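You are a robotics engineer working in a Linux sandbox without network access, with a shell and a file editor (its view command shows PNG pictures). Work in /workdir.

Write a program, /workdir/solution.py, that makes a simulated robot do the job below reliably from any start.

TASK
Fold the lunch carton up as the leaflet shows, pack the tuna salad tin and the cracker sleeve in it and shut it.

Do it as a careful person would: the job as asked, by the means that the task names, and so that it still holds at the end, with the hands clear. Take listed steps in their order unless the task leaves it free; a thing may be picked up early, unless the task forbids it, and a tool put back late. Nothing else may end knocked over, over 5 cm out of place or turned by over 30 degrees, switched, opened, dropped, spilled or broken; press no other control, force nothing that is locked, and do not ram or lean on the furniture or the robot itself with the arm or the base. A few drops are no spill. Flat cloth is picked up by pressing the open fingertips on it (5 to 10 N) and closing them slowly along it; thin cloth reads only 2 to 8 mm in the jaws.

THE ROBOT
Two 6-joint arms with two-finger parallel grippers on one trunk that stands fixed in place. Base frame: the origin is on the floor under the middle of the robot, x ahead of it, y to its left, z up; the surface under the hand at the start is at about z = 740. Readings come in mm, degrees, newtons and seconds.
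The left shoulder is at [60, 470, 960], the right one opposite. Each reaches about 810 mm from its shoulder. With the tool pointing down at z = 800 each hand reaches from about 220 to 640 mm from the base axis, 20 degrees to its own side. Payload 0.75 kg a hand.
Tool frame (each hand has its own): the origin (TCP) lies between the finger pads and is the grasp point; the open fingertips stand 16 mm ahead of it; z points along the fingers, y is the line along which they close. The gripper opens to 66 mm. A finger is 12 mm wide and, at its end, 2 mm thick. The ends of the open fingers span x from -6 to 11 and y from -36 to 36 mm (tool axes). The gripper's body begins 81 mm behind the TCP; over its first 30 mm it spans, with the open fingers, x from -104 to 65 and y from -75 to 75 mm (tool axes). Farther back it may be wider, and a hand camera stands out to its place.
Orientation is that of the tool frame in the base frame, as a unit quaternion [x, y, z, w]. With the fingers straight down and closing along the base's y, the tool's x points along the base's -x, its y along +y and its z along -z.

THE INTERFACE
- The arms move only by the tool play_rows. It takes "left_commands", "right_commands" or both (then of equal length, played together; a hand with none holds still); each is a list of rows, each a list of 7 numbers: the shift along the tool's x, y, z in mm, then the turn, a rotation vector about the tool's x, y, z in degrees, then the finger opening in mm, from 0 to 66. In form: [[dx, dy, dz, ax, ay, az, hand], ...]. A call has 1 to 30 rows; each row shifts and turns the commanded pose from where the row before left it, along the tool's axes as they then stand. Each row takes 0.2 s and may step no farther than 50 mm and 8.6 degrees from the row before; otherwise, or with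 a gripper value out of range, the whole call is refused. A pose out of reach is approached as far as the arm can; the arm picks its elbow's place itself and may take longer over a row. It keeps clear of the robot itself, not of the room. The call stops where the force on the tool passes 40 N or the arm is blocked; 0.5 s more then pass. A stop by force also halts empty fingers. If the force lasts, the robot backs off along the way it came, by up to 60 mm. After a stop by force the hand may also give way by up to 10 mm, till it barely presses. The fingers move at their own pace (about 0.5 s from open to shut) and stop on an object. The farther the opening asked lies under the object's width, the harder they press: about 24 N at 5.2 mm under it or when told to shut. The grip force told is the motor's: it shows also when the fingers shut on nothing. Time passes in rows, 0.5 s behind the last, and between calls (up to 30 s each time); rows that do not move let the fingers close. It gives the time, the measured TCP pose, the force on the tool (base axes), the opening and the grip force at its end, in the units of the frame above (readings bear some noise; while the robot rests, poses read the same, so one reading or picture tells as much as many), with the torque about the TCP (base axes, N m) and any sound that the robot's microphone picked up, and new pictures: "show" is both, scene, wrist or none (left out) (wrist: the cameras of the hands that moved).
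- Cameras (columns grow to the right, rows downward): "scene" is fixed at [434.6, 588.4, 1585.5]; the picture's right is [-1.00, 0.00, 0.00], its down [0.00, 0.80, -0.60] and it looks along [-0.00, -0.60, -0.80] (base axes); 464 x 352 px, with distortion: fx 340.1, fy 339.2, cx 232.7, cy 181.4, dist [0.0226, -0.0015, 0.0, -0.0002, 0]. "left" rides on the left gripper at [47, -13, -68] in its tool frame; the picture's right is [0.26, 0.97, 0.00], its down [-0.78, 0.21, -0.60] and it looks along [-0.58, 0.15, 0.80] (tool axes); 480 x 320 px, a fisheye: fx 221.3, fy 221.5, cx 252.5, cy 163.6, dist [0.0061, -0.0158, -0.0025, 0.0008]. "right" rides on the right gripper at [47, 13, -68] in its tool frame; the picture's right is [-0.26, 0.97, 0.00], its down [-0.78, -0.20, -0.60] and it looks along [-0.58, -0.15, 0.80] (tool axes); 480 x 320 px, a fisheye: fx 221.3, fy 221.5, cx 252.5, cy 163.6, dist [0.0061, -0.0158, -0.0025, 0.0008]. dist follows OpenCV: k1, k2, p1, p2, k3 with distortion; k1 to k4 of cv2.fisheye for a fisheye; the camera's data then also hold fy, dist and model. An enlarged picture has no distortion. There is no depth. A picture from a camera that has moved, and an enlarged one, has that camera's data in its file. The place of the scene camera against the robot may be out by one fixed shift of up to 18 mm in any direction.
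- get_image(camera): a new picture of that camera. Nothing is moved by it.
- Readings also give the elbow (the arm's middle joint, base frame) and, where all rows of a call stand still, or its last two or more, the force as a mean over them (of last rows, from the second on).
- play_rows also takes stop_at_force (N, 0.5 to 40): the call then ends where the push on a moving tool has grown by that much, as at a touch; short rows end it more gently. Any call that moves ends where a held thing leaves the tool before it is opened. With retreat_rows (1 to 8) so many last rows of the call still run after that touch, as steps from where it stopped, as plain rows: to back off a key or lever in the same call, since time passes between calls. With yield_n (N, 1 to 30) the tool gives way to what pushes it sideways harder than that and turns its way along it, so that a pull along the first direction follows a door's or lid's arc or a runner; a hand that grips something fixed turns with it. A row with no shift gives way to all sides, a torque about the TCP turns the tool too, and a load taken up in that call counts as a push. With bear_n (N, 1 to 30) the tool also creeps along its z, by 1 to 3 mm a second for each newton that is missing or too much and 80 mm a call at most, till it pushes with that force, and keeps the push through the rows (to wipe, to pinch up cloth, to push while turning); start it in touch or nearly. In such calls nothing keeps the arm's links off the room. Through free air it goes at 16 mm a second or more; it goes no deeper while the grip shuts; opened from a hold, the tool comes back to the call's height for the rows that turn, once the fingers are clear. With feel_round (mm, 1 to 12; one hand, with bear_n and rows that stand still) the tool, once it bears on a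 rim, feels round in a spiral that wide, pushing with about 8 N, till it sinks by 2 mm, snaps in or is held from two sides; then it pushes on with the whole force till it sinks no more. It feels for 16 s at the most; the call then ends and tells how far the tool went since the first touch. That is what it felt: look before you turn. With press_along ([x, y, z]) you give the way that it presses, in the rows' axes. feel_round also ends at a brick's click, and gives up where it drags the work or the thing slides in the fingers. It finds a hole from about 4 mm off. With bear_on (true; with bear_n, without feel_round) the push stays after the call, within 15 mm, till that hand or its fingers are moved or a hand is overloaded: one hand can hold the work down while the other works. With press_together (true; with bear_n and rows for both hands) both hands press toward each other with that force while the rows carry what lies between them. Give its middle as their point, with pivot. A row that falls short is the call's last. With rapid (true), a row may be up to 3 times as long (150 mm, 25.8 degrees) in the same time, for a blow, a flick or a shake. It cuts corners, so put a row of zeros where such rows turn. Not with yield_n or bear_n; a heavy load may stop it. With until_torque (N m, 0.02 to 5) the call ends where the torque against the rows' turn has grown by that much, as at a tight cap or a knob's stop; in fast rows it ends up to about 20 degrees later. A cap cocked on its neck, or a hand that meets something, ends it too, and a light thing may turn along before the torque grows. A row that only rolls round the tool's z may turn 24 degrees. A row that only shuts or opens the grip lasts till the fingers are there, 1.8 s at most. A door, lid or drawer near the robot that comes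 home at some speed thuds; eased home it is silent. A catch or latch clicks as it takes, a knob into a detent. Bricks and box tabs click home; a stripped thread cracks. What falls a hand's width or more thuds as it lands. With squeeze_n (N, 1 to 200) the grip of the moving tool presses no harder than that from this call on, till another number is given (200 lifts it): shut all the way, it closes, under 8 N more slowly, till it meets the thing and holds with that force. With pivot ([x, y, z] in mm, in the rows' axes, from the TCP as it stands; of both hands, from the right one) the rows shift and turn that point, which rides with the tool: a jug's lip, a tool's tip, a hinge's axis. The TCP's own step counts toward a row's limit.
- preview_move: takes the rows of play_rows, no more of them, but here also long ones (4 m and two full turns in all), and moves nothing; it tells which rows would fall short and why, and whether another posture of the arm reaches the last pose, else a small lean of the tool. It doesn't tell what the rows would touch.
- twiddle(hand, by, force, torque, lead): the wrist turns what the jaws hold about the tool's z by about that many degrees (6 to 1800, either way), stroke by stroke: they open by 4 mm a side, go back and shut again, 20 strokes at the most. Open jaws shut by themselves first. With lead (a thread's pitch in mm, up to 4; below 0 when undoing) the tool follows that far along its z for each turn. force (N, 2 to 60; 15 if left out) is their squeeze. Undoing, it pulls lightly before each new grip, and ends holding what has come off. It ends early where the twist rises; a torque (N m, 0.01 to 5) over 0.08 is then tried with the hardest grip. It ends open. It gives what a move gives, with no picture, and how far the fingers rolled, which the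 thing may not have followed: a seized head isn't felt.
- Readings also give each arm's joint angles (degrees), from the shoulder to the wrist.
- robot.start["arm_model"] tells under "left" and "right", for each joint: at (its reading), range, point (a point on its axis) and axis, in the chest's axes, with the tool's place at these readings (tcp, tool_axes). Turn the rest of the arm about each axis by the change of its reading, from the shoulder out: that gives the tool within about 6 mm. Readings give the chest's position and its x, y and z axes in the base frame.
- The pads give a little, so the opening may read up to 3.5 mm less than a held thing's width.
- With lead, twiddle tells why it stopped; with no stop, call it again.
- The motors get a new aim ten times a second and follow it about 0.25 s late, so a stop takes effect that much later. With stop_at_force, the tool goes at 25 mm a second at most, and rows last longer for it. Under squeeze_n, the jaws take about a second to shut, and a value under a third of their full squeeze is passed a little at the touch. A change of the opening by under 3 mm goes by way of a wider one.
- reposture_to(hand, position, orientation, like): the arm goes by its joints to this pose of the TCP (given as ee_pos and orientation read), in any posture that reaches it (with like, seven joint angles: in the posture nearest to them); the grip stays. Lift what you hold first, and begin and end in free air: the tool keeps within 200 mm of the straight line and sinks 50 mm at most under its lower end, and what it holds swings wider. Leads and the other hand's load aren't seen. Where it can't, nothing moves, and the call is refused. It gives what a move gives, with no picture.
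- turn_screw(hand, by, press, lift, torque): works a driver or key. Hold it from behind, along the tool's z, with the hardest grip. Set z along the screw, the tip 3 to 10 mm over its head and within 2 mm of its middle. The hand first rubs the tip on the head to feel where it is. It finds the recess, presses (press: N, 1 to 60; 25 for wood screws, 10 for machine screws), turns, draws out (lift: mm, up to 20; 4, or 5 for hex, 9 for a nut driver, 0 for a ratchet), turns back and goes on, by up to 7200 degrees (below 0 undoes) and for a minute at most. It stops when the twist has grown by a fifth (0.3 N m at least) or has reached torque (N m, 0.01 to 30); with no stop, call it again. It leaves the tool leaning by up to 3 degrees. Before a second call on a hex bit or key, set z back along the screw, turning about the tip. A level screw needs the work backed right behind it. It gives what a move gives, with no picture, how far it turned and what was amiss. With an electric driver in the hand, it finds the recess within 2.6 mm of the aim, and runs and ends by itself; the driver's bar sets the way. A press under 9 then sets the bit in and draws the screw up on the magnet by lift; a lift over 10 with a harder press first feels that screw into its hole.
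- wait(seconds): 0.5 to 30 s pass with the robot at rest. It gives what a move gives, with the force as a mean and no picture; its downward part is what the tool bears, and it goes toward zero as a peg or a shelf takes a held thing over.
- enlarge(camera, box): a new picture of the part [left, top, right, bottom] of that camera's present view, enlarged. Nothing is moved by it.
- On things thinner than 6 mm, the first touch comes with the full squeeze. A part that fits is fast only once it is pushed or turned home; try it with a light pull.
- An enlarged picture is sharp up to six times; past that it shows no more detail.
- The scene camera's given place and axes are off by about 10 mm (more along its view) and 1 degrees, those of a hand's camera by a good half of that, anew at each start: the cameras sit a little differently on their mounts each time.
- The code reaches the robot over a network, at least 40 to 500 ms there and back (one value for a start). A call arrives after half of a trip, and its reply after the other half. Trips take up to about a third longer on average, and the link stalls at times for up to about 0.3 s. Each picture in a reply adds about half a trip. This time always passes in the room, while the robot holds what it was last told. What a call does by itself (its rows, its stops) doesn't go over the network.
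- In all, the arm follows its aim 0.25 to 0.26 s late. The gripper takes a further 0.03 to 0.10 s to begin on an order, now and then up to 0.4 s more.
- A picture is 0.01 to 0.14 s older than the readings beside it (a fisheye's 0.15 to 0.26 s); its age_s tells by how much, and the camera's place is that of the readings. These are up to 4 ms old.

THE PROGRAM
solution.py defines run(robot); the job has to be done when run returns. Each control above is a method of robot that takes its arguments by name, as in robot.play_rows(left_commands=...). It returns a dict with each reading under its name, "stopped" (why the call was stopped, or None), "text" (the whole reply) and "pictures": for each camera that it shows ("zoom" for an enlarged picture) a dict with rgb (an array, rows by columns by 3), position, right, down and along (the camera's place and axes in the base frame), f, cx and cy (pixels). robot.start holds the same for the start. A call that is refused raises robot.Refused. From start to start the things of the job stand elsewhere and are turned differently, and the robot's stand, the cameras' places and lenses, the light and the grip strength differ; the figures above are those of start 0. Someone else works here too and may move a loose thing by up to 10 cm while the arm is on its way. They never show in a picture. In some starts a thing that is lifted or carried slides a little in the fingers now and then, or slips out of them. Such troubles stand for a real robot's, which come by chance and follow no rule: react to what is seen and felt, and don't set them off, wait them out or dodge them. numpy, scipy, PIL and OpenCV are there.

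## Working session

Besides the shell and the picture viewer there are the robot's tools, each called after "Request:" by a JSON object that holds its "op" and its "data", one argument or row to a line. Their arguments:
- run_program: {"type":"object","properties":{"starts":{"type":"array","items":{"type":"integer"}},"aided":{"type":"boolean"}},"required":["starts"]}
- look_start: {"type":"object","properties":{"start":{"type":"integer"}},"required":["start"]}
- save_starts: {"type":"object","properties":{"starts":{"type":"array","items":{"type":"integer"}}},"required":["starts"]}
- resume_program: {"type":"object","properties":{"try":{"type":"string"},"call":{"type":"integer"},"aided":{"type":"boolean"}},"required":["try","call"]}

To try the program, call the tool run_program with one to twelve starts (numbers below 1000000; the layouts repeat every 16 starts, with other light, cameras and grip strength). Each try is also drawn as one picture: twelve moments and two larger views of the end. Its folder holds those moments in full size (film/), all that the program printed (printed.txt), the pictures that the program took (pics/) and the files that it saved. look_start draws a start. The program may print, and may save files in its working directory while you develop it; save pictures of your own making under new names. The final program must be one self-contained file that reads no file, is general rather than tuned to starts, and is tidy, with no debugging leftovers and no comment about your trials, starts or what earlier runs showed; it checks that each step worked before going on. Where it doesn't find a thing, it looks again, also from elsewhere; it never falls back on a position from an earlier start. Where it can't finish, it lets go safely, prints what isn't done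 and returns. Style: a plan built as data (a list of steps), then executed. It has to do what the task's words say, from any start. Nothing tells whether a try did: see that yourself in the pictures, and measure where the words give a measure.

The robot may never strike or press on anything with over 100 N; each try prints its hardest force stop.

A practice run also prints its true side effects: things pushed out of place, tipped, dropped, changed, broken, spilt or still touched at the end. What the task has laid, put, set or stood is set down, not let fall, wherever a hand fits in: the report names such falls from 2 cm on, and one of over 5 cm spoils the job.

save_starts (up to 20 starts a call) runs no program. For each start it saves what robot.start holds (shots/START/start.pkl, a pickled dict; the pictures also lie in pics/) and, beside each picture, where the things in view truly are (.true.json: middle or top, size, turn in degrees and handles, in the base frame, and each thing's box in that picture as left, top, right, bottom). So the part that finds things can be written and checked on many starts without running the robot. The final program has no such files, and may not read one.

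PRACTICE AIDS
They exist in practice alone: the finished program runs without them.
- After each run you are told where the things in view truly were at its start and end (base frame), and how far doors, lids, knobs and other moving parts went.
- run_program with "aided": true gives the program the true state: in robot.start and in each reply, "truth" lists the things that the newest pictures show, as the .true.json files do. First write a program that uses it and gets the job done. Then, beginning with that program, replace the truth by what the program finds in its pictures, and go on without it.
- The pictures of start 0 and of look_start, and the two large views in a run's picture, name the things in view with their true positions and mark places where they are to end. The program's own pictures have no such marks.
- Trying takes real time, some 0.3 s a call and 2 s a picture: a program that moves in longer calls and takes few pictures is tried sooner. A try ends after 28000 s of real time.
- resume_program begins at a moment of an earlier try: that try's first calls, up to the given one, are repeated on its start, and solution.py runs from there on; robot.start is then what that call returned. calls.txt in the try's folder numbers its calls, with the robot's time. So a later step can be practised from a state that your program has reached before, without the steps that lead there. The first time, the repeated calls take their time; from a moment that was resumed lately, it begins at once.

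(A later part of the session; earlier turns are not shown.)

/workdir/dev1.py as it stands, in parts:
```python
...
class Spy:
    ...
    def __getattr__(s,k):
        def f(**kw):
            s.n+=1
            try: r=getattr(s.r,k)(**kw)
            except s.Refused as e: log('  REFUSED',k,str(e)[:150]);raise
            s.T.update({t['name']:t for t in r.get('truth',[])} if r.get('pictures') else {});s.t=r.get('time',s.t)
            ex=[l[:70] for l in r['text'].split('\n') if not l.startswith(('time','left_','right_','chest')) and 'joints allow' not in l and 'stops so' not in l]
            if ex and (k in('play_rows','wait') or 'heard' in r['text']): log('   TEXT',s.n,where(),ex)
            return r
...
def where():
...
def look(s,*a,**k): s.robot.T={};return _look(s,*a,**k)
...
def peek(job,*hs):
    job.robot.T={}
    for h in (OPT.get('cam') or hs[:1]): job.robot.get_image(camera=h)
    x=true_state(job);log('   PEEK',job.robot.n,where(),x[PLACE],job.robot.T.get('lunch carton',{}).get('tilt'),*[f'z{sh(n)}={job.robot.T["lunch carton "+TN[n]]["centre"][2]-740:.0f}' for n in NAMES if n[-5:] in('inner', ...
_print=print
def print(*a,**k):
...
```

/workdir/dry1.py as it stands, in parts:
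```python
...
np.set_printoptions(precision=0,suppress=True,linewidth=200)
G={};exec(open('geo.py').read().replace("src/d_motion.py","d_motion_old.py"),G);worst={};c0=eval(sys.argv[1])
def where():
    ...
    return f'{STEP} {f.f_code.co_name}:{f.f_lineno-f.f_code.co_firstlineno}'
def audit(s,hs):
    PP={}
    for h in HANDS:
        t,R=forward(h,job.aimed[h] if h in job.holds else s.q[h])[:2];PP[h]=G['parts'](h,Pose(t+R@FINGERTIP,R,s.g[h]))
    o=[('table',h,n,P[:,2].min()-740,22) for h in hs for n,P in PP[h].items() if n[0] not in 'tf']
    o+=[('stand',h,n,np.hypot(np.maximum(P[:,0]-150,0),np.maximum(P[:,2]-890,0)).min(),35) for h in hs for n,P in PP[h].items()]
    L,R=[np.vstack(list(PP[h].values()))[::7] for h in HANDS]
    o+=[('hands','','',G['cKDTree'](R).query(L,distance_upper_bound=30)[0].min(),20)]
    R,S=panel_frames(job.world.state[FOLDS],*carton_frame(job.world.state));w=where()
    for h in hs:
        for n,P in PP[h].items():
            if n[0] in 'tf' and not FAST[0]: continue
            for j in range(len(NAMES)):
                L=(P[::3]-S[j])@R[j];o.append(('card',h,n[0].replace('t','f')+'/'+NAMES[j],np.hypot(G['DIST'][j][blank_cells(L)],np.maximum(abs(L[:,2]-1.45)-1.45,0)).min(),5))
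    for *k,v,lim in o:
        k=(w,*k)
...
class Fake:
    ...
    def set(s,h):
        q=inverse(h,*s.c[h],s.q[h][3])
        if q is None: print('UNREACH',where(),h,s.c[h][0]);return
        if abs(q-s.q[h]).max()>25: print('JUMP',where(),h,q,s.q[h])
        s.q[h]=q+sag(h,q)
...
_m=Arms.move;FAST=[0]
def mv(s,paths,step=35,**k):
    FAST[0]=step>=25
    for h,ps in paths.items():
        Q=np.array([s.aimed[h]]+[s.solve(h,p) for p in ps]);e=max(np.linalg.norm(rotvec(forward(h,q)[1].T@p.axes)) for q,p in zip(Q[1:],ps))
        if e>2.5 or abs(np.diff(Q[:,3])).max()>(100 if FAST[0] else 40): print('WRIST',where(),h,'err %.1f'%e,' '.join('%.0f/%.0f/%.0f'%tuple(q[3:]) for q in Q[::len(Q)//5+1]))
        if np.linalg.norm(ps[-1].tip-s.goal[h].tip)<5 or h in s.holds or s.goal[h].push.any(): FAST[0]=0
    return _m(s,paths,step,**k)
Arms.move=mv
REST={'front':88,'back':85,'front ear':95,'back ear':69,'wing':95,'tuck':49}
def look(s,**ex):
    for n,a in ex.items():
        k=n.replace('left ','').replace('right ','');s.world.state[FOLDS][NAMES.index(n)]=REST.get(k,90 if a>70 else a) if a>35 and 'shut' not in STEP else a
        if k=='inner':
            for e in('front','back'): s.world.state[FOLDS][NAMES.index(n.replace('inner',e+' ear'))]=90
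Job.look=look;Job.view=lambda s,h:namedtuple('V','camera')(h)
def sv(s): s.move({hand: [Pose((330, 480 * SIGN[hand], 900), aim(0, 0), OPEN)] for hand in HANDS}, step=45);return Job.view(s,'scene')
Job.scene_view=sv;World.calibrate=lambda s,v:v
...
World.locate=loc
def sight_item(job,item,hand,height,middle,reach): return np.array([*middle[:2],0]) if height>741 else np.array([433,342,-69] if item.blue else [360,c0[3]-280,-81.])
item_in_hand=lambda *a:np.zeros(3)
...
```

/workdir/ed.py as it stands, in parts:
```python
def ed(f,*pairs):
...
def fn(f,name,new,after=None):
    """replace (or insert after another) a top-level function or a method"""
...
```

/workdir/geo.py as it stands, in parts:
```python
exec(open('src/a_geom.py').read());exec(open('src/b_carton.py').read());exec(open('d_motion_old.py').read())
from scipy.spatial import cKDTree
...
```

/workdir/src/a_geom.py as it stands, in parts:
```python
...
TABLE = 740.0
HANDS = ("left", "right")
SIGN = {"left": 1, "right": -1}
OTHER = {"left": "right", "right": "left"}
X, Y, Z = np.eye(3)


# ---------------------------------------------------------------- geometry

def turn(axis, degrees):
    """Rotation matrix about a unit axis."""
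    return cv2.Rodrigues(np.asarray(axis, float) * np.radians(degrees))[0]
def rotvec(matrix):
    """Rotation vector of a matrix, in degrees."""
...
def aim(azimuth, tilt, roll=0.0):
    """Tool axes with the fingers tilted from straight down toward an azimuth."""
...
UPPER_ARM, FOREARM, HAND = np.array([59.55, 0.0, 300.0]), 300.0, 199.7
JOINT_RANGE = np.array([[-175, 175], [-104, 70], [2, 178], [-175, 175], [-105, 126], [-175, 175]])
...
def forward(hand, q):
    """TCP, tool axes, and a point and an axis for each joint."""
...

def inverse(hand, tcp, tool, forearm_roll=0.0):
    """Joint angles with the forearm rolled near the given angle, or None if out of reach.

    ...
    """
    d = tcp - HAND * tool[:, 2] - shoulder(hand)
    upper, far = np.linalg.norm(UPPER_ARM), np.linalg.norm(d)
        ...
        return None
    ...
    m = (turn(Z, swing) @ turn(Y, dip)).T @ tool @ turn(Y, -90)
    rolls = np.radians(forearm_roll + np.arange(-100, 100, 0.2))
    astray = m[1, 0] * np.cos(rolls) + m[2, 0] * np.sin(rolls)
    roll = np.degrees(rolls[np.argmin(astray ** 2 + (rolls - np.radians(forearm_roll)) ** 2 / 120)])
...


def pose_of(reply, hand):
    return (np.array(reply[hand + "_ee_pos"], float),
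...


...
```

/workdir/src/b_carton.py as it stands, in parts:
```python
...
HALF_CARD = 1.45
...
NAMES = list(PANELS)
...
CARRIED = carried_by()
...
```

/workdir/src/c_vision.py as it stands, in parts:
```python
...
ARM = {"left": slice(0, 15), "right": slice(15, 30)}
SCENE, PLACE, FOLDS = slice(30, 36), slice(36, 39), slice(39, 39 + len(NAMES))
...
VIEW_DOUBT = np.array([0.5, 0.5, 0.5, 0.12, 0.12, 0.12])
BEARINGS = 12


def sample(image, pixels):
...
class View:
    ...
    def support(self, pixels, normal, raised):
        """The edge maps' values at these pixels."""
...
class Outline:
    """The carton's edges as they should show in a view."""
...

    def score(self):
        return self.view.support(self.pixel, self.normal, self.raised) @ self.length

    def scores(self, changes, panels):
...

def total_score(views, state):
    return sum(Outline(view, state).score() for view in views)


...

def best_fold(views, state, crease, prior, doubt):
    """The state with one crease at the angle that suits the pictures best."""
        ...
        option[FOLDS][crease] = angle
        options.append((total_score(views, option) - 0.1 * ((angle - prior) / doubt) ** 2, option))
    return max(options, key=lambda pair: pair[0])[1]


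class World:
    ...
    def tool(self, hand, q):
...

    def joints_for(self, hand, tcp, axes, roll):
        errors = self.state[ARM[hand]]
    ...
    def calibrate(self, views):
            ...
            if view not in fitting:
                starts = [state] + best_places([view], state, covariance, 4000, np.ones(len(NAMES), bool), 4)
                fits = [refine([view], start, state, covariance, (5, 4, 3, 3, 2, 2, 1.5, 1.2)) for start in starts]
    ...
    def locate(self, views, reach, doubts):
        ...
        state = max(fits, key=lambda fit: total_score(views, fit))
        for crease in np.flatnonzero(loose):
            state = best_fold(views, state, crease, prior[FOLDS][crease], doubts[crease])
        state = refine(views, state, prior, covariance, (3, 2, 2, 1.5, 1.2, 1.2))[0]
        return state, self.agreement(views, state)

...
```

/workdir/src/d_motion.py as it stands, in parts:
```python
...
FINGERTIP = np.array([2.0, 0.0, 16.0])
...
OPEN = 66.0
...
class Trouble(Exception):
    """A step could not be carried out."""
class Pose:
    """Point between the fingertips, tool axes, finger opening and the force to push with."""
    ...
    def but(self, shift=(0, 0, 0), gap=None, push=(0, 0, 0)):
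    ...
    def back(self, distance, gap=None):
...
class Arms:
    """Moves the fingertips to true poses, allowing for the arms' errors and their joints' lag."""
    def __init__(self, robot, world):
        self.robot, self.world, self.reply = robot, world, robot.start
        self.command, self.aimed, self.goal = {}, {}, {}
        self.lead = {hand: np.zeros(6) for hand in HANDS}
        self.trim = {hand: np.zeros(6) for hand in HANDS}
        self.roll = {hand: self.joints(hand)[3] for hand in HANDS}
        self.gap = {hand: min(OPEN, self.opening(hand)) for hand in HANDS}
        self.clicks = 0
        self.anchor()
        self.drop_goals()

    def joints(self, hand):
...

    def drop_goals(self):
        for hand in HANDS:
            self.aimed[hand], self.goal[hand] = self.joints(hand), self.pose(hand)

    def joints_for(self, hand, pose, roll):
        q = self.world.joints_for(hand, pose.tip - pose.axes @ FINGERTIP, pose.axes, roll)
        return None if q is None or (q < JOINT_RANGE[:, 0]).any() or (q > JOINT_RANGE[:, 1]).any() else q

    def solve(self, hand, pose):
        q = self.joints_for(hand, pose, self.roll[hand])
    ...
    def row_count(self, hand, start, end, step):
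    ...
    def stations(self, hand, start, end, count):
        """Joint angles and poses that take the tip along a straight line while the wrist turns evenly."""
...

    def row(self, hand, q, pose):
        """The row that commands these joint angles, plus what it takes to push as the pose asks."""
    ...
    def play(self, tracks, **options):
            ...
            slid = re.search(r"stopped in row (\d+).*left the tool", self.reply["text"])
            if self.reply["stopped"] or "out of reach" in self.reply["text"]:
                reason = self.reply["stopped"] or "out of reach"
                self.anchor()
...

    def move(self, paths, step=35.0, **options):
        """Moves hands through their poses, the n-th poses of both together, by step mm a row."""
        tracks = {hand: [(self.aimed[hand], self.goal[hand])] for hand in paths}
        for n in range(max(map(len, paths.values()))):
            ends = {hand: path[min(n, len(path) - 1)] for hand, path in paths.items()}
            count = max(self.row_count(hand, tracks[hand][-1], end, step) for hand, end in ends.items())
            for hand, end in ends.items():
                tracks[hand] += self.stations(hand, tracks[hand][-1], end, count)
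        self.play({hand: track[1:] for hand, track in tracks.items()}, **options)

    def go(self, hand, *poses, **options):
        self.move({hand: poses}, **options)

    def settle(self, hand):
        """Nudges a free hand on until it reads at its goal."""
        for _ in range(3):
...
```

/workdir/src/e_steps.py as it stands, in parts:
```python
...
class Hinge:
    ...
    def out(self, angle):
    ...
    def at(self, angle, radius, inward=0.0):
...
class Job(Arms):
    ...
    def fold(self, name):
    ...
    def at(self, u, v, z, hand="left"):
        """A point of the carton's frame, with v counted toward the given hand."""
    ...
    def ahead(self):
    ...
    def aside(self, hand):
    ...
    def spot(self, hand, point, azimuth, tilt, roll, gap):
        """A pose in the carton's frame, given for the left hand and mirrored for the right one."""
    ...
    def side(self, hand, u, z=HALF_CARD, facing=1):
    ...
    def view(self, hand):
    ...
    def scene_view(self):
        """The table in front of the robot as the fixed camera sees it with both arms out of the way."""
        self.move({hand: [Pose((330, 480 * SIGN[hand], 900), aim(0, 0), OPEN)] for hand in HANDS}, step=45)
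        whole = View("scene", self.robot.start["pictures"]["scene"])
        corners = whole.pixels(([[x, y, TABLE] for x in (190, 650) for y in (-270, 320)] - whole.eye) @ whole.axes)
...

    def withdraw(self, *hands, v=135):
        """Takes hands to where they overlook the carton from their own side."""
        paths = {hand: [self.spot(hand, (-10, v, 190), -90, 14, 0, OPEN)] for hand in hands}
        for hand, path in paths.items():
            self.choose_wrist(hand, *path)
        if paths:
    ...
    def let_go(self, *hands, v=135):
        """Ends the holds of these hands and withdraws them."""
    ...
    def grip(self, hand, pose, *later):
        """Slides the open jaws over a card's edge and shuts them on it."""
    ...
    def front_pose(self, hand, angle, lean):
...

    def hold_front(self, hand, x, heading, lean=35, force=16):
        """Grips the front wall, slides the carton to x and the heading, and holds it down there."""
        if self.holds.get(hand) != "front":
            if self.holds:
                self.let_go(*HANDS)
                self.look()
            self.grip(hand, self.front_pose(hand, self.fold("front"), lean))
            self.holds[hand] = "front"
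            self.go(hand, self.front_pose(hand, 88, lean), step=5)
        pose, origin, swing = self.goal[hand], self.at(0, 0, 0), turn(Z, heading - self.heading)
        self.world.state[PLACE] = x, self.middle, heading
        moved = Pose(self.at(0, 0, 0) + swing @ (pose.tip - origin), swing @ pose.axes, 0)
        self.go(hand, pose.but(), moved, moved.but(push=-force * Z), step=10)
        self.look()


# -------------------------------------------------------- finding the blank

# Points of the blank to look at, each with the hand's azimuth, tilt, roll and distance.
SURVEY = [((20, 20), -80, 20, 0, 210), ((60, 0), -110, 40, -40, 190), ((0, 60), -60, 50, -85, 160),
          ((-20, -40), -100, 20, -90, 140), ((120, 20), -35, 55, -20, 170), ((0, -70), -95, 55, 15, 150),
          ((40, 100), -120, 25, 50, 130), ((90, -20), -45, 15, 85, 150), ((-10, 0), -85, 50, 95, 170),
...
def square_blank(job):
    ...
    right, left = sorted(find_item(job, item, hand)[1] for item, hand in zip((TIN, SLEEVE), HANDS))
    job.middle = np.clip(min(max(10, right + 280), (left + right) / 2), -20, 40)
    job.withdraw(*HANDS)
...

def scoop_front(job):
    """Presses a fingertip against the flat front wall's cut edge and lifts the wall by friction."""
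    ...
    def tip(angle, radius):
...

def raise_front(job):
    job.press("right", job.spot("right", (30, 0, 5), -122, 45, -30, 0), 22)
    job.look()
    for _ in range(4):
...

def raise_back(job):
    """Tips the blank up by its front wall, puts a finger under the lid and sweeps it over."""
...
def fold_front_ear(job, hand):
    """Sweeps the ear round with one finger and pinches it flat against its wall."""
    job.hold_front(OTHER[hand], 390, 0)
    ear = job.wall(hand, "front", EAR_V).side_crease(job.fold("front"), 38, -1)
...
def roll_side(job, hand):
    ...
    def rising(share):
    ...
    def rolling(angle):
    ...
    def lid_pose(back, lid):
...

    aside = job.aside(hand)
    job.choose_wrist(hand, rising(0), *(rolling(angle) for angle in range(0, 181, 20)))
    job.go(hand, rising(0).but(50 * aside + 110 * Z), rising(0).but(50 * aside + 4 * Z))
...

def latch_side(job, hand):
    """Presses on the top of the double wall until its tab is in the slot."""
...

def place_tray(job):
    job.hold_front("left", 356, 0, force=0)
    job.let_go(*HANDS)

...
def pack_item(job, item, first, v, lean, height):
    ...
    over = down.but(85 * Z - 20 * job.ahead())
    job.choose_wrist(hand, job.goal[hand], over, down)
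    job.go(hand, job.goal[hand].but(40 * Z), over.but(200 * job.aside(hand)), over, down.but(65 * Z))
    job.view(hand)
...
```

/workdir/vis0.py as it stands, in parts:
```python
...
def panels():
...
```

```bash
cd /workdir; python3 - <<'E'
from ed import *
ed('a','def inverse(hand, tcp, tool, forearm_roll=0.0):','def inverse(hand, tcp, tool, forearm_roll, last_roll=None):',
'''    rolls = np.radians(forearm_roll + np.arange(-100, 100, 0.2))
''','''    rolls = np.radians(forearm_roll + np.arange(-100, 100, 0.2) if last_roll is None
                       else last_roll + np.arange(-45, 45, 0.2))
''')
ed('c','def joints_for(self, hand, tcp, axes, roll):','def joints_for(self, hand, tcp, axes, *rolls):','axes, roll)\n        return None if q','axes, *rolls)\n        return None if q')
fn('d','back','''
    def toward(self, other, share):
        axes = self.axes @ turn(rotvec(self.axes.T @ other.axes), share)
        return Pose(self.tip + share * (other.tip - self.tip), axes, other.gap,
                    self.push + share * (other.push - self.push))
''',after='back')
fn('d','joints_for','''
    def solve(self, hand, pose, *rolls):
        q = self.world.joints_for(hand, pose.tip - pose.axes @ FINGERTIP, pose.axes, *rolls)
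        if q is None or (q < JOINT_RANGE[:, 0]).any() or (q > JOINT_RANGE[:, 1]).any():
            raise Trouble(f"the {hand} hand can't reach {pose.tip.round()}")
        return q

    def follow(self, hand, q, begin, end, roll):
        """Joint angles along the straight way between two poses, without a flip of the wrist."""
        track = [q]
        count = int(np.linalg.norm(rotvec(begin.axes.T @ end.axes)) / 10 + np.linalg.norm(end.tip - begin.tip) / 80)
        for share in np.linspace(0, 1, count + 2)[1:]:
            track.append(self.solve(hand, begin.toward(end, share), roll, track[-1][3]))
            if abs(track[-1][5] - track[-2][5]) > 180:
                raise Trouble(f"the {hand} wrist can't turn that far")
        return track

    def choose_wrist(self, hand, *poses):
        """Picks the forearm's roll about which the wrist runs most calmly through these poses.

        On its way to the next pose, the wrist is free to change over to that roll.
        """
        options = []
        for roll in range(-150, 151, 15):
            with suppress(Trouble):
                track = [self.solve(hand, poses[0], roll)]
                for begin, end in zip(poses, poses[1:]):
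                    track += self.follow(hand, track[-1], begin, end, roll)
                track = np.array(track)
                strain = np.maximum(abs(track[:, 3:] - [0, 10, 0]) - [130, 100, 130], 0).max()
                swing = abs(np.diff(track[:, 3])).sum() + abs(track[:, 3] - roll).max()
                options.append((abs(track[0] - self.aimed[hand]).max() / 2 + 2 * swing + 4 * strain, roll))
        if not options:
            raise Trouble(f"the {hand} hand can't work at {poses[-1].tip.round()}")
        self.roll[hand] = min(options)[1]
        self.free.add(hand)

    def way(self, hand, q, begin, end):
        if hand in self.free:
            self.free.remove(hand)
            return np.array([q, self.solve(hand, end, self.roll[hand])])
        return np.array(self.follow(hand, q, begin, end, self.roll[hand]))
''')
s=open('src/d_motion.py').read()
a=s.index('    def solve(self, hand, pose):');b=s.index('    def row(self, hand, q, pose):')
s=s[:a]+'''    def stations(self, hand, way, begin, end, count):
        """Joint angles and poses that take the tip along a straight line while the wrist goes its way."""
        for share in np.arange(1, count + 1) / count:
            pose = begin.toward(end, share)
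            q = np.array([np.interp(share, np.linspace(0, 1, len(way)), angles) for angles in way.T])
            for _ in range(4):
                tcp, axes = self.world.tool(hand, q)
                points, joint_axes = forward(hand, q)[2:]
                levers = np.cross(joint_axes[:3], pose.tip - points[:3]).T
                q[:3] += np.degrees(np.linalg.solve(levers, pose.tip - tcp - axes @ FINGERTIP))
            yield q, pose

'''+s[b:]
open('src/d_motion.py','w').write(s)
ed('d','''            count = max(self.row_count(hand, tracks[hand][-1], end, step) for hand, end in ends.items())
            for hand, end in ends.items():
                tracks[hand] += self.stations(hand, tracks[hand][-1], end, count)
''','''            legs = {hand: (self.way(hand, *tracks[hand][-1], end), tracks[hand][-1][1], end)
                    for hand, end in ends.items()}
            count = max(max(np.linalg.norm(end.tip - begin.tip) / step, abs(np.diff(way.T)).max() * (len(way) - 1) / 7)
                        for way, begin, end in legs.values())
            for hand, leg in legs.items():
                tracks[hand] += self.stations(hand, *leg, int(count) + 1)
''','self.command, self.aimed, self.goal = {}, {}, {}','self.command, self.aimed, self.goal, self.free = {}, {}, {}, set()')
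ed('e','''        self.move({hand: [Pose((330, 480 * SIGN[hand], 900), aim(0, 0), OPEN)] for hand in HANDS}, step=45)
''','''        self.travel({hand: Pose((330, 480 * SIGN[hand], 900), aim(0, 0), OPEN) for hand in HANDS})
''')
fn('e','withdraw','''
    def withdraw(self, *hands, v=135):
        """Takes hands to where they overlook the carton from their own side."""
        self.travel({hand: self.spot(hand, (-10, v, 190), -90, 14, 0, OPEN) for hand in hands})
''')
fn('d','travel','''
    def travel(self, poses):
        """Takes hands through free air to a pose each."""
        for hand, pose in poses.items():
            self.choose_wrist(hand, pose)
        if poses:
            self.move({hand: [pose] for hand, pose in poses.items()})
''',after='go')
fn('e','hold_front','''
    def hold_front(self, hand, x, heading, lean=35, force=16):
        """Grips the front wall, slides the carton to x and the heading, and holds it down there."""
        def moved(pose):
            swing = turn(Z, heading - self.heading)
            return Pose([x, self.middle, TABLE] + swing @ (pose.tip - self.at(0, 0, 0)), swing @ pose.axes, 0)

        if self.holds.get(hand) != "front":
            if self.holds:
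                self.let_go(*HANDS)
                self.look()
            upright = self.front_pose(hand, 88, lean)
            self.grip(hand, self.front_pose(hand, self.fold("front"), lean),
                      moved(upright), moved(self.front_pose(hand, 45, lean)).but(60 * Z))
            self.holds[hand] = "front"
            self.go(hand, upright, step=5)
        pose = self.goal[hand]
        self.go(hand, pose.but(), moved(pose), moved(pose).but(push=-force * Z), step=10)
        self.world.state[PLACE] = x, self.middle, heading
        self.look()
''')
s=open('dry1.py').read()
a=s.index("    for h,ps in paths.items():\n        Q=");b=s.index("Arms.move=mv")
s=s[:a]+'''    for h,ps in paths.items():
        if np.linalg.norm(ps[-1].tip-s.goal[h].tip)<5 or h in s.holds or s.goal[h].push.any(): FAST[0]=0
    FREE[:]=s.free
    return _m(s,paths,step,**k)
FREE=[];_p=Arms.play
def play(s,tracks,**k):
    for h,t in tracks.items():
        Q=np.array([s.aimed[h]]+[q for q,p in t]);e=max(np.linalg.norm(rotvec(forward(h,q)[1].T@p.axes)) for q,p in (t[-1:] if h in FREE else t))
        m=np.minimum(Q[1:]-JOINT_RANGE[:,0],JOINT_RANGE[:,1]-Q[1:]).min(0)-[0,0,12,5,0,5]
        if e>4 or np.ptp(Q[:,3])>(140 if h in FREE else 60) or m.min()<7: print('WRIST',where(),h[0],'err %.0f'%e,'j%d:%.0f'%(m.argmin(),m.min()),' '.join('%.0f/%.0f/%.0f'%tuple(q[3:]) for q in Q[[0,len(Q)//2,-1]]))
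    return _p(s,tracks,**k)
Arms.play=play
'''+s[b:]
s=s.replace("def audit(s,hs):\n","def audit(s,hs):\n    if 'w' in sys.argv: return\n").replace("s.move({hand: [Pose((330, 480 * SIGN[hand], 900), aim(0, 0), OPEN)] for hand in HANDS}, step=45)","s.travel({hand: Pose((330, 480 * SIGN[hand], 900), aim(0, 0), OPEN) for hand in HANDS})").replace("[433,342,-69]","[433,max(342,c0[3]*2+300) if c0[3]>0 else 250,-69]")
open('dry1.py','w').write(s)
ed('dev1.py',"ex=[l[:70] for","ex=[l.replace('out of reach, approached as far as the arm can','OOR')[:150 if 'reach' in l else 70] for")
E
python3 dry1.py 386,40,3,40 w | cut -c1-150 & python3 dry1.py 376,-10,-3,-10 w > /tmp/b; wait; echo; cut -c1-150 /tmp/b
```

```text
WRIST 0 find_blank:10 l err 0 j3:24 153/-70/-24 77/-4/29 1/61/83
TROUBLE raise the front wall the right hand can't work at [416.  42. 745.]
WRIST 3 raise_back:15 r err 0 j1:30 -105/-46/55 -74/-36/10 -40/-42/-33
WRIST 3 raise_back:17 r err 0 j1:29 -40/-42/-33 -79/-37/17 -105/-46/55
WRIST 3 raise_back:20 l err 5 j1:22 -96/37/35 -141/15/56 -17/25/-60
WRIST 3 raise_back:23 l err 5 j1:38 -18/23/-61 -30/12/-55 -88/27/17
WRIST 5 fold_back_ear:13 l err 1 j1:27 116/-55/-58 72/-31/-39 42/-20/-28
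WRIST 7 fold_back_ear:13 r err 1 j1:23 -116/-52/68 -72/-24/49 -44/-11/37
WRIST 8 raise_side:17 l err 1 j2:32 -135/56/86 -106/17/47 -59/12/-2
WRIST 8 raise_side:18 l err 1 j2:32 -59/12/-2 -109/18/50 -135/52/84
WRIST 9 roll_side:38 l err 5 j1:29 45/-20/75 20/7/101 21/53/106
WRIST 11 raise_side:17 r err 7 j1:36 -33/-48/96 -30/-8/96 18/15/48
WRIST 11 raise_side:18 r err 4 j3:27 18/15/48 87/13/-22 143/44/-81
TROUBLE pack the tuna salad tin the left hand can't work at [371.  10. 758.]
TROUBLE pack the cracker sleeve the right hand can't work at [371.  66. 765.]
WRIST 17 fold_wing:8 r err 4 j1:24 -120/-45/-94 -74/5/-97 -43/74/-79
WRIST 18 fold_wing:8 l err 1 j1:38 118/-49/104 87/0/88 47/64/73
WRIST 18 fold_wing:17 l err 0 j1:37 50/19/112 -25/46/29 -92/65/-41
WRIST 20 shut_lid:28 l err 1 j1:30 -30/73/52 -15/35/48 -9/24/43
TROUBLE shut the lid the tuck crease stands at 49 degrees
ok 741.2000000000164

WRIST 0 find_blank:10 l err 0 j1:34 -44/-25/8 31/-36/-18 99/-46/-43
WRIST 0 find_blank:10 l err 0 j1:22 153/-71/-31 78/-0/24 2/71/78
WRIST 0 find_blank:10 r err 0 j3:24 -153/-70/28 -77/-2/-26 -1/65/-80
WRIST 3 raise_back:20 l err 7 j1:18 -94/32/28 -72/-0/-15 -9/31/-73
WRIST 3 raise_back:23 l err 3 j5:5 -9/29/-73 -14/11/-74 89/-22/-165
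WRIST 5 fold_back_ear:13 l err 1 j1:24 116/-52/-65 71/-25/-46 41/-13/-33
WRIST 7 fold_back_ear:13 r err 1 j1:26 -116/-54/60 -71/-29/41 -41/-18/29
WRIST 8 raise_side:16 r err 8 j1:37 49/10/-101 56/16/-106 53/34/-99
TROUBLE raise the left side wall the left wrist can't turn that far
WRIST 11 raise_side:17 r err 2 j3:33 138/54/-85 104/15/-43 53/12/9
WRIST 11 raise_side:18 r err 2 j3:32 53/12/9 103/15/-43 138/50/-84
WRIST 12 roll_side:38 r err 4 j1:27 -43/-18/-74 -6/7/-112 -21/56/-106
TROUBLE pack the tuna salad tin the left hand can't work at [371. -50. 758.]
TROUBLE pack the cracker sleeve the right hand can't work at [371.   6. 765.]
WRIST 17 fold_wing:8 r err 2 j1:35 -118/-48/-102 -94/-1/-81 -45/66/-74
WRIST 17 fold_wing:17 r err 0 j1:36 -50/21/-110 26/46/-28 94/63/42
WRIST 18 fold_wing:8 l err 3 j1:28 119/-46/97 62/5/109 43/71/77
TROUBLE shut the lid the left hand can't work at [338. -40. 818.]
ok 755.2000000000226
```

```bash
cd /workdir; python3 - <<'E'
from ed import *
s=open('src/a_geom.py').read()
a=s.index('def inverse(');b=s.index('    d = tcp - HAND')
s=s[:a]+'''def inverse(hand, tcp, tool):
    """Joint angles for every roll of the forearm, and by how many degrees the tool then points astray."""
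'''+s[b:]
a=s.index('    rolls = np.radians(forearm_roll');b=s.index('def pose_of')
s=s[:a]+'''    roll = np.radians(np.arange(-172, 173))[:, None]
    across, upward = np.cos(roll) * m[1] + np.sin(roll) * m[2], np.cos(roll) * m[2] - np.sin(roll) * m[1]
    bend = np.arctan2(-upward[:, :1], m[0, 0])
    upward = np.sin(bend) * m[0] + np.cos(bend) * upward
    wrist = np.degrees(np.c_[roll, bend, np.arctan2(upward[:, 1], upward[:, 2])])
    return np.c_[np.tile([swing, lift, dip + 90 - lift], (len(roll), 1)), wrist], np.degrees(abs(across[:, 0]))


'''+s[b:]
s=s.replace('''        return None
    rise''','''        raise Trouble(f"the {hand} hand can't reach {tcp.round()}")
    rise''').replace('''X, Y, Z = np.eye(3)

''','''X, Y, Z = np.eye(3)


class Trouble(Exception):
    """A step could not be carried out."""

''')
open('src/a_geom.py','w').write(s)
fn('d','Trouble','')
fn('c','joints_for','''
    def postures(self, hand, tcp, axes):
        errors = self.state[ARM[hand]]
        q, astray = inverse(hand, tcp - errors[12:], axes)
        return q - errors[:6], astray
''')
s=open('src/d_motion.py').read()
a=s.index('    def solve(');b=s.index('    def stations(')
s=s[:a]+'''    def ways(self, hand, poses):
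        """For each pose, the joint angles along the straight way to it.

        Of all the wrist's courses, this is the calmest: where the wrist is almost straight, the tool points a
        little astray rather than the forearm swinging round.
        """
        free = hand in self.entry
        q = self.entry.pop(hand, self.aimed[hand])[None]
        cost, layers, ends = np.zeros(1), [], [0]
        for begin, end in zip([self.goal[hand], *poses], poses):
            length = np.linalg.norm(rotvec(begin.axes.T @ end.axes)) / 10 + np.linalg.norm(end.tip - begin.tip) / 80
            for share in np.linspace(0, 1, 2 if free else int(length) + 2)[1:]:
                pose, last = begin.toward(end, share), q
                q, astray = self.world.postures(hand, pose.tip - pose.axes @ FINGERTIP, pose.axes)
                roll, spin = (abs(q[:, None, k] - last[:, k]) for k in (3, 5))
                total = cost + (np.maximum(roll, spin) / 2 if free else 0.03 * roll ** 2 + 1e6 * (spin > 180))
                room = np.minimum(q - JOINT_RANGE[:, 0], JOINT_RANGE[:, 1] - q).min(1)
                cost = total.min(1) + astray ** 2 + np.maximum(30 - room, 0) + 1e6 * ((room < 2) | (astray > 14))
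                layers.append((q, total.argmin(1)))
            free = False
            ends.append(len(layers))
        cost += 2 * astray ** 2 + 5 * abs(q[:, 3] - np.clip(q[:, 3], *self.rolls[hand]))
        if cost.min() > 1e6:
            raise Trouble(f"the {hand} hand can't work at {poses[-1].tip.round()}")
        track, best = [self.aimed[hand]], cost.argmin()
        for q, links in reversed(layers):
            track.insert(1, q[best])
            best = links[best]
        return [np.array(track[first:last + 1]) for first, last in zip(ends, ends[1:])]

    def choose_wrist(self, hand, *poses):
        """Picks the wrist's posture for work through these poses; it changes over on the way to its next pose."""
        self.entry[hand], self.rolls[hand] = self.aimed[hand], JOINT_RANGE[3]
        track = np.vstack(self.ways(hand, poses))[1:]
        self.entry[hand], self.rolls[hand] = track[0], (track[:, 3].min() - 35, track[:, 3].max() + 35)

'''+s[b:]
s=s.replace('self.command, self.aimed, self.goal, self.free = {}, {}, {}, set()','self.command, self.aimed, self.goal, self.entry, self.rolls = {}, {}, {}, {}, {}').replace('''        self.roll = {hand: self.joints(hand)[3] for hand in HANDS}
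''','')
open('src/d_motion.py','w').write(s)
fn('d','drop_goals','''
    def drop_goals(self):
        self.entry.clear()
        for hand in HANDS:
            self.aimed[hand], self.goal[hand], self.rolls[hand] = self.joints(hand), self.pose(hand), JOINT_RANGE[3]
''')
fn('d','move','''
    def move(self, paths, step=35.0, **options):
        """Moves hands through their poses, the n-th poses of both together, by step mm a row."""
        length = max(map(len, paths.values()))
        legs, tracks = {}, {hand: [] for hand in paths}
        for hand, path in paths.items():
            path = [*path, *length * path[-1:]][:length]
            legs[hand] = list(zip(self.ways(hand, path), [self.goal[hand], *path], path))
        for together in zip(*legs.values()):
            count = max(max(np.linalg.norm(end.tip - begin.tip) / step, abs(np.diff(way.T)).max() * (len(way) - 1) / 7)
                        for way, begin, end in together)
            for hand, leg in zip(paths, together):
                tracks[hand] += self.stations(hand, *leg, int(count) + 1)
        self.play(tracks, **options)
''')
ed('d','''            if self.reply["stopped"] or "out of reach" in self.reply["text"]:
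''','''            short = max(map(float, re.findall(r"short by ([\\d.]+) mm", self.reply["text"])), default=0)
            if self.reply["stopped"] or short > 12:
''')
ed('e','''    job.choose_wrist(hand, job.goal[hand], over, down)
    job.go(hand, job.goal[hand].but(40 * Z), over.but''','''    job.go(hand, job.goal[hand].but(40 * Z))
    job.choose_wrist(hand, over.but(200 * job.aside(hand)), over, down)
    job.go(hand, over.but''','(30, 0, 5), -122, 45, -30, 0)','(30, 0, 5), -115, 49, -30, 0)')
ed('dry1.py','''        q=inverse(h,*s.c[h],s.q[h][3])
        if q is None: print('UNREACH',where(),h,s.c[h][0]);return
''','''        q,a=inverse(h,*s.c[h]);q=q[np.argmin(a**2+(q[:,3]-s.q[h][3])**2/300)]
''','FREE[:]=s.free','FREE[:]=s.entry')
E
python3 dry1.py 386,40,3,40 w | cut -c1-150 & time python3 dry1.py 376,-10,-3,-10 w > /tmp/b; wait; echo; cut -c1-150 /tmp/b
```

```text
WRIST 0 find_blank:10 l err 0 j3:24 153/-70/-24 77/-4/29 1/61/82
WRIST 2 press:3 r err 0 j1:4 11/66/-52 45/70/-69 55/64/-73
WRIST 2 press:5 r err 0 j1:3 55/64/-73 55/64/-73 55/64/-73
WRIST 2 scoop_front:21 r err 0 j1:3 55/64/-73 55/64/-73 55/64/-73
WRIST 2 scoop_front:22 l err 0 j1:27 44/-30/-7 84/-36/-53 108/-59/-91
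WRIST 2 scoop_front:22 r err 0 j1:3 55/64/-73 55/64/-73 55/64/-73
WRIST 2 scoop_front:23 r err 0 j1:3 55/64/-73 55/64/-73 55/64/-73
WRIST 2 travel:5 l err 0 j3:2 105/-47/-75 140/-55/-104 168/-61/-127
WRIST 2 let_go:9 r err 0 j1:5 55/64/-73 54/67/-73 52/71/-73
WRIST 3 raise_back:15 r err 0 j1:30 -106/-46/55 -74/-36/10 -40/-42/-34
WRIST 3 raise_back:17 r err 0 j1:29 -40/-42/-34 -79/-37/17 -106/-46/55
WRIST 3 travel:5 r err 1 j3:4 -113/-53/58 -140/-64/83 -166/-75/109
WRIST 3 raise_back:20 l err 4 j1:22 -97/37/36 -118/12/33 -15/25/-62
WRIST 3 raise_back:23 l err 4 j1:38 -15/23/-63 -38/12/-47 -89/27/18
WRIST 3 travel:5 r err 1 j3:4 -128/-64/65 -147/-69/87 -166/-75/109
WRIST 3 travel:5 r err 1 j3:4 -166/-75/109 -166/-75/109 -166/-75/109
WRIST 5 fold_back_ear:13 l err 1 j5:16 -63/55/122 -108/31/141 -139/20/153
WRIST 6 travel:5 r err 0 j3:1 -136/-31/104 -156/-52/120 -169/-65/132
WRIST 6 fold_front_ear:13 r err 0 j3:8 -169/-65/132 -74/-58/50 -11/-57/0
WRIST 7 fold_back_ear:13 r err 2 j1:23 63/52/-112 109/24/-132 139/11/-146
WRIST 8 raise_side:17 l err 1 j2:32 -135/56/86 -108/19/49 -58/12/-2
WRIST 8 raise_side:18 l err 2 j2:32 -58/12/-2 -104/18/45 -135/52/84
WRIST 9 grip:3 r err 0 j1:29 12/71/-59 -64/-1/-71 -133/-67/-81
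WRIST 9 roll_side:38 l err 4 j1:29 46/-20/74 9/9/112 21/53/106
WRIST 9 travel:5 r err 0 j1:36 -132/-62/-86 -57/8/-72 12/71/-59
WRIST 11 grip:3 l err 0 j2:36 -13/63/59 61/13/-18 128/-33/-87
WRIST 11 raise_side:17 r err 7 j1:36 -34/-48/96 -30/-9/96 14/15/52
WRIST 11 raise_side:18 r err 7 j1:36 14/15/52 -28/-9/95 -35/-44/98
WRIST 14 travel:5 l err 1 j3:3 125/-29/-87 146/-44/-106 167/-60/-125
WRIST 14 travel:5 l err 1 j3:3 167/-60/-125 167/-60/-125 167/-60/-125
WRIST 15pack find_item:6 l err 1 j3:10 167/-60/-125 70/1/-105 -28/61/-86
WRIST 17 fold_wing:8 r err 4 j1:24 60/45/86 115/-5/72 138/-74/101
WRIST 18 fold_wing:8 l err 1 j3:36 -61/49/-76 -99/-2/-88 -134/-64/-107
WRIST 20 shut_lid:28 l err 2 j1:30 -30/73/52 -15/35/49 -9/24/42
TROUBLE shut the lid the tuck crease stands at 49 degrees
ok 803.4000000000254

WRIST 0 find_blank:10 r err 0 j3:24 -153/-70/28 -77/-2/-26 -1/65/-80
WRIST 2 travel:5 l err 0 j3:2 109/-49/-80 142/-57/-105 168/-64/-126
WRIST 2 travel:5 l err 0 j3:2 110/-23/-70 142/-46/-101 168/-64/-126
WRIST 2 travel:5 l err 0 j3:2 168/-64/-126 168/-64/-126 168/-64/-126
WRIST 3 raise_back:15 r err 0 j2:34 -105/-49/47 -76/-41/6 -45/-48/-37
WRIST 3 raise_back:17 r err 0 j1:33 -45/-48/-37 -76/-41/6 -105/-49/47
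WRIST 3 travel:5 r err 0 j3:4 -114/-56/51 -140/-63/77 -166/-71/103
WRIST 3 raise_back:20 l err 1 j5:3 84/-32/-150 66/-12/-148 -9/31/-73
WRIST 3 raise_back:23 l err 3 j5:1 -9/29/-73 4/12/-92 93/-22/-169
WRIST 3 raise_back:24 l err 0 j5:6 93/-22/-169 86/-26/-158 85/-31/-152
WRIST 3 travel:5 r err 0 j3:4 -129/-66/59 -148/-69/82 -166/-71/103
WRIST 3 travel:5 r err 0 j3:4 -166/-71/103 -166/-71/103 -166/-71/103
WRIST 5 fold_back_ear:13 l err 2 j5:21 -63/52/115 -109/25/134 -141/13/149
WRIST 6 travel:5 r err 0 j3:2 -129/-32/91 -148/-47/108 -168/-63/125
WRIST 6 fold_front_ear:13 r err 0 j3:9 -168/-63/125 -78/-61/46 -19/-65/-1
WRIST 7 fold_back_ear:13 r err 1 j5:17 63/54/-120 109/29/-139 140/18/-152
WRIST 8 grip:3 r err 0 j2:38 12/63/-55 -62/13/21 -129/-32/91
WRIST 8 raise_side:17 l err 2 j3:27 -144/51/84 -98/14/33 -33/13/-32
WRIST 8 raise_side:18 l err 2 j3:27 -33/13/-32 -99/14/35 -143/46/83
WRIST 9 travel:5 r err 1 j3:4 -132/-41/84 -152/-57/102 -166/-68/114
WRIST 9 grip:3 r err 0 j3:5 -166/-68/114 -148/-68/9 -132/-68/-89
WRIST 9 travel:5 r err 0 j1:42 -131/-64/-93 -56/5/-79 13/68/-66
WRIST 11 raise_side:17 r err 2 j3:32 138/54/-85 108/18/-48 50/12/12
WRIST 11 raise_side:18 r err 2 j3:32 50/12/12 99/15/-39 138/50/-84
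WRIST 12 roll_side:38 r err 4 j1:27 -44/-18/-73 -8/14/-112 -21/56/-106
WRIST 17 fold_wing:8 r err 2 j1:35 61/48/78 106/-4/82 135/-66/106
WRIST 18 fold_wing:8 l err 3 j1:28 -60/46/-84 -108/-4/-79 -137/-71/-103
TROUBLE shut the lid the left hand can't reach [423. -35. 967.]
ok 745.00000000002
real	0m7.788s
user	0m7.575s
sys	0m0.161s
```

```bash
cd /workdir
python3 - <<'E'
from ed import *
ed('d','''JOINT_RANGE[:, 1] - q).min(1)
                cost = total.min(1) + astray ** 2 + np.maximum(30 - room, 0) + 1e6 * ((room < 2) | (astray > 14))
''','''JOINT_RANGE[:, 1] - q)
                cost = (total.min(1) + astray ** 2 + np.maximum(35 - room[:, 3:].min(1), 0) * (4 if free else 1)
                        + 1e6 * ((room.min(1) < 0) | (astray > 14)))
''')
s=open('src/e_steps.py').read()
a=s.index('def scoop_front');b=s.index('def raise_back')
t=s[a:b].replace('"left"','hand').replace('"right"','OTHER[hand]').replace('scoop_front(job)','scoop_front(job, hand)').replace('def raise_front(job):\n','def raise_front(job):\n    hand = "left" if job.middle < 20 else "right"\n').replace('-115, 49','-120, 45')
s=s[:a]+t+s[b:]
s=s.replace('/ 2), -20, 40)','/ 2), 0, 40)').replace('def place_tray(job):\n','def place_tray(job):\n    job.middle = 20\n')
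open('src/e_steps.py','w').write(s)
ed('dev1.py',"if n[-5:] in('inner','outer') and 'raise_side' in where()","if (n[-5:] in('inner','outer') and 'raise_side' in where() or n[-4:] in('tuck','wing','back') and 'raise_back' in where())")
E
python3 dry1.py 386,40,3,40 w | grep -vE "err [0-4] j.:[1-9][0-9]"| cut -c1-150 & python3 dry1.py 376,5,-3,0 w > /tmp/b; wait; echo; grep -vE "err [0-4] j.:[1-9][0-9]" /tmp/b; grep -A14 "STEP roll the left" runs/078_start0/log.txt | cut -c1-140 | head -7; grep -m12 roll_side runs/078_start0/moves.txt | tail -10 | cut -c1-110
```

```text
TROUBLE shut the lid the tuck crease stands at 49 degrees
ok 809.2000000000263

WRIST 3 raise_back:20 l err 5 j1:19 -97/34/33 -106/7/19 -10/29/-70
WRIST 3 raise_back:23 l err 6 j1:34 -10/27/-71 -27/13/-60 -87/24/13
TROUBLE shut the lid the tuck crease stands at 49 degrees
ok 803.0000000000251
STEP roll the left inner wall in 305 571.4
  LOOK 315 [404.3  13.3   8.9] err [-0.1  0.4 -0.2] ag 0.72 tilt 0 F=88 B=74(nan) lo=41 
  LOOK 326 [398.7  -1.7   6.4] err [ -5.6 -13.8  -2.7] ag 0.39 tilt 0 F=89(nan) B=81(84) lo=44(27) 
   TEXT 330 roll_side:38 ['stopped in row 29 (left hand): the held thing left the tool; the comma']
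  LOOK 349 [405.9  13.1   9.2] err [-0.3  0.1 -0.3] ag 0.60 tilt 0 F=86(nan) B=86(nan) lfe=94(90) lbe=72(83) lo=97(50) lt=69(52) li=159(64) 
PRINT Trying to roll the left inner wall in: the left outer crease stands at 50 degrees
  LOOK 357 [406.2  13.2   9.2] err [-0.1  0.1 -0.3] ag 0.67 tilt 0 F=86(nan) B=86(nan) lo=50 lt=32(52) li=86(64) 
322 roll_side:32 r at [ 58.  -42.8 127. ] miss [ 1.4 -0.8 -0.1] F [10.4  4.1 -0.6] g 2.0 
327 roll_side:34 l at [ -5.1 104.2  75.9] miss [-0.1  0.9 -0.1] F [-2.2  5.1  2.7] g 55.9 
328 roll_side:35 l at [-2.8 67.7 62.8] miss [ 2.2  1.5 -0.4] F [-2.4  6.1  3. ] g 55.8 
329 roll_side:37 r at [ 40.9 -42.6 126.6] miss [ 2.6 -1.5 -0.1] F [7.9 2.  1.2] g 2.0 
333 roll_side:38 l at [ 2.2 79.4 19.3] miss [ 2.2 -3.4  3.7] F [-2.   1.7  2.3] g 15.8 
334 roll_side:40 l at [-0.9 79.6 29.5] miss [-0.9 -3.2 -1. ] F [ 2.7 -6.7 -4.9] g 15.8 
335 roll_side:41 l at [-0.7 80.1 30.4] miss [-0.7 -2.7 -0.2] F [ 1.9 -4.8 -0.7] g 10.4 
336 roll_side:42 l at [ 1.3 79.3 28.3] miss [ 1.3 -3.5  8.7] F [-2.5  3.5  8.6] g 10.4 
337 roll_side:43 l at [-0.7 79.1 26.2] miss [-0.7 -3.7  2.7] F [ 1.4 -4.8 -3.1] g 20.5 
338 roll_side:44 l at [-1.2 79.  28.2] miss [-1.2 -3.8  0.7] F [ 2.6 -5.4 -3.4] g 39.7 
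```

```bash
cd /workdir; python3 - <<'E'
from ed import *
s=open('src/e_steps.py').read()
a=s.index('    aside = job.aside(hand)\n    job.choose_wrist(hand, rising(0)');b=s.index('def latch_side')
s=s[:a]+'''    aside, side = job.aside(hand), job.side(hand, -5, facing=-1)
    if job.fold(hand + " top") + job.fold(hand + " inner") < 60:
        entry = [rising(0).but(50 * aside + 110 * Z), rising(0).but(50 * aside + 4 * Z), rising(0)]
        lifting = [*map(rising, (0.2, 0.4, 0.6, 0.8, 1)), *map(rolling, range(10, 70, 11))]
        closing = [rolling(angle) for angle in range(70, 181, 10)]
    else:
        lifting = [side.pose(side.at(angle, 30, -HALF_CARD), 10 + angle / 2, 15, OPEN, -1) for angle in (46, 60, 75, 90)]
        entry = [lifting[0].back(70).but(70 * Z), lifting[0].back(70), lifting[0]]
        closing = [rolling(angle) for angle in range(110, 181, 10)]
    job.choose_wrist(hand, *entry, *lifting, *closing)
    job.go(hand, *entry, step=25)
    if first:
        job.let_go(holder)
        job.look()
        job.grip(holder, lid_pose(job.fold("back"), job.fold("lid")), lid_pose(91, 8))
        job.holds[holder] = "lid"
        job.go(holder, lid_pose(85, 3), step=3)
    job.go(hand, *lifting, step=6)
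    if first:
        job.go(holder, lid_pose(90, 7), step=3)
    job.go(hand, *closing, step=4)
    end = closing[-1]
    job.go(hand, end.but(15 * Z), step=3)
    job.go(hand, end.but(15 * Z, 0), squeeze_n=5)
    job.go(hand, end.but(-10 * Z, 0), step=2)
    job.go(hand, end.but(4 * Z, 0))
    job.go(hand, end.but(4 * Z, 20))
    job.go(hand, end.but(10 * Z, 40), squeeze_n=200)
    job.go(hand, end.but(67 * Z + 7 * job.ahead(), 40), end.but(72 * Z + 7 * job.ahead() + 60 * aside, 40))
    if first:
        job.go(holder, lid_pose(87, 2), step=4)
        job.let_go(*HANDS)


'''+s[b:]
open('src/e_steps.py','w').write(s)
ed('c','''    def score(self):
        return self.view.support(self.pixel, self.normal, self.raised) @ self.length
''','''    def score(self, panels):
        return self.view.support(self.pixel, self.normal, self.raised) @ (self.length * panels[self.panel])
''','''def total_score(views, state):
    return sum(Outline(view, state).score() for''','''def total_score(views, state, panels=ALL_PANELS):
    return sum(Outline(view, state).score(panels) for''','BEARINGS = 12\n','BEARINGS = 12\nALL_PANELS = np.ones(len(NAMES), bool)\n','4000, np.ones(len(NAMES), bool), 4','4000, ALL_PANELS, 4',
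'def best_fold(views, state, crease, prior, doubt):','def best_fold(views, state, crease, prior, doubt, panels):','total_score(views, option) -','total_score(views, option, panels) -',
'''        for crease in np.flatnonzero(loose):
            state = best_fold(views, state, crease, prior[FOLDS][crease], doubts[crease])
''','''        for crease in np.flatnonzero(loose):
            loose[crease] = False
            state = best_fold(views, state, crease, prior[FOLDS][crease], doubts[crease], CARRIED @ loose == 0)
''')
E
python3 dry1.py 376,5,-3,0 w | grep -vE "err [0-4] j.:[1-9][0-9]"; python3 mk1.py override=1 peek=raise_side:15,raise_back:16,shut_lid:28,shut_lid:30 cam=left,right
```

```text
WRIST 3 raise_back:20 l err 5 j1:19 -97/34/33 -106/7/19 -10/29/-70
WRIST 3 raise_back:23 l err 6 j1:34 -10/27/-71 -27/13/-60 -87/24/13
TROUBLE shut the lid the tuck crease stands at 49 degrees
ok 807.4000000000259
```

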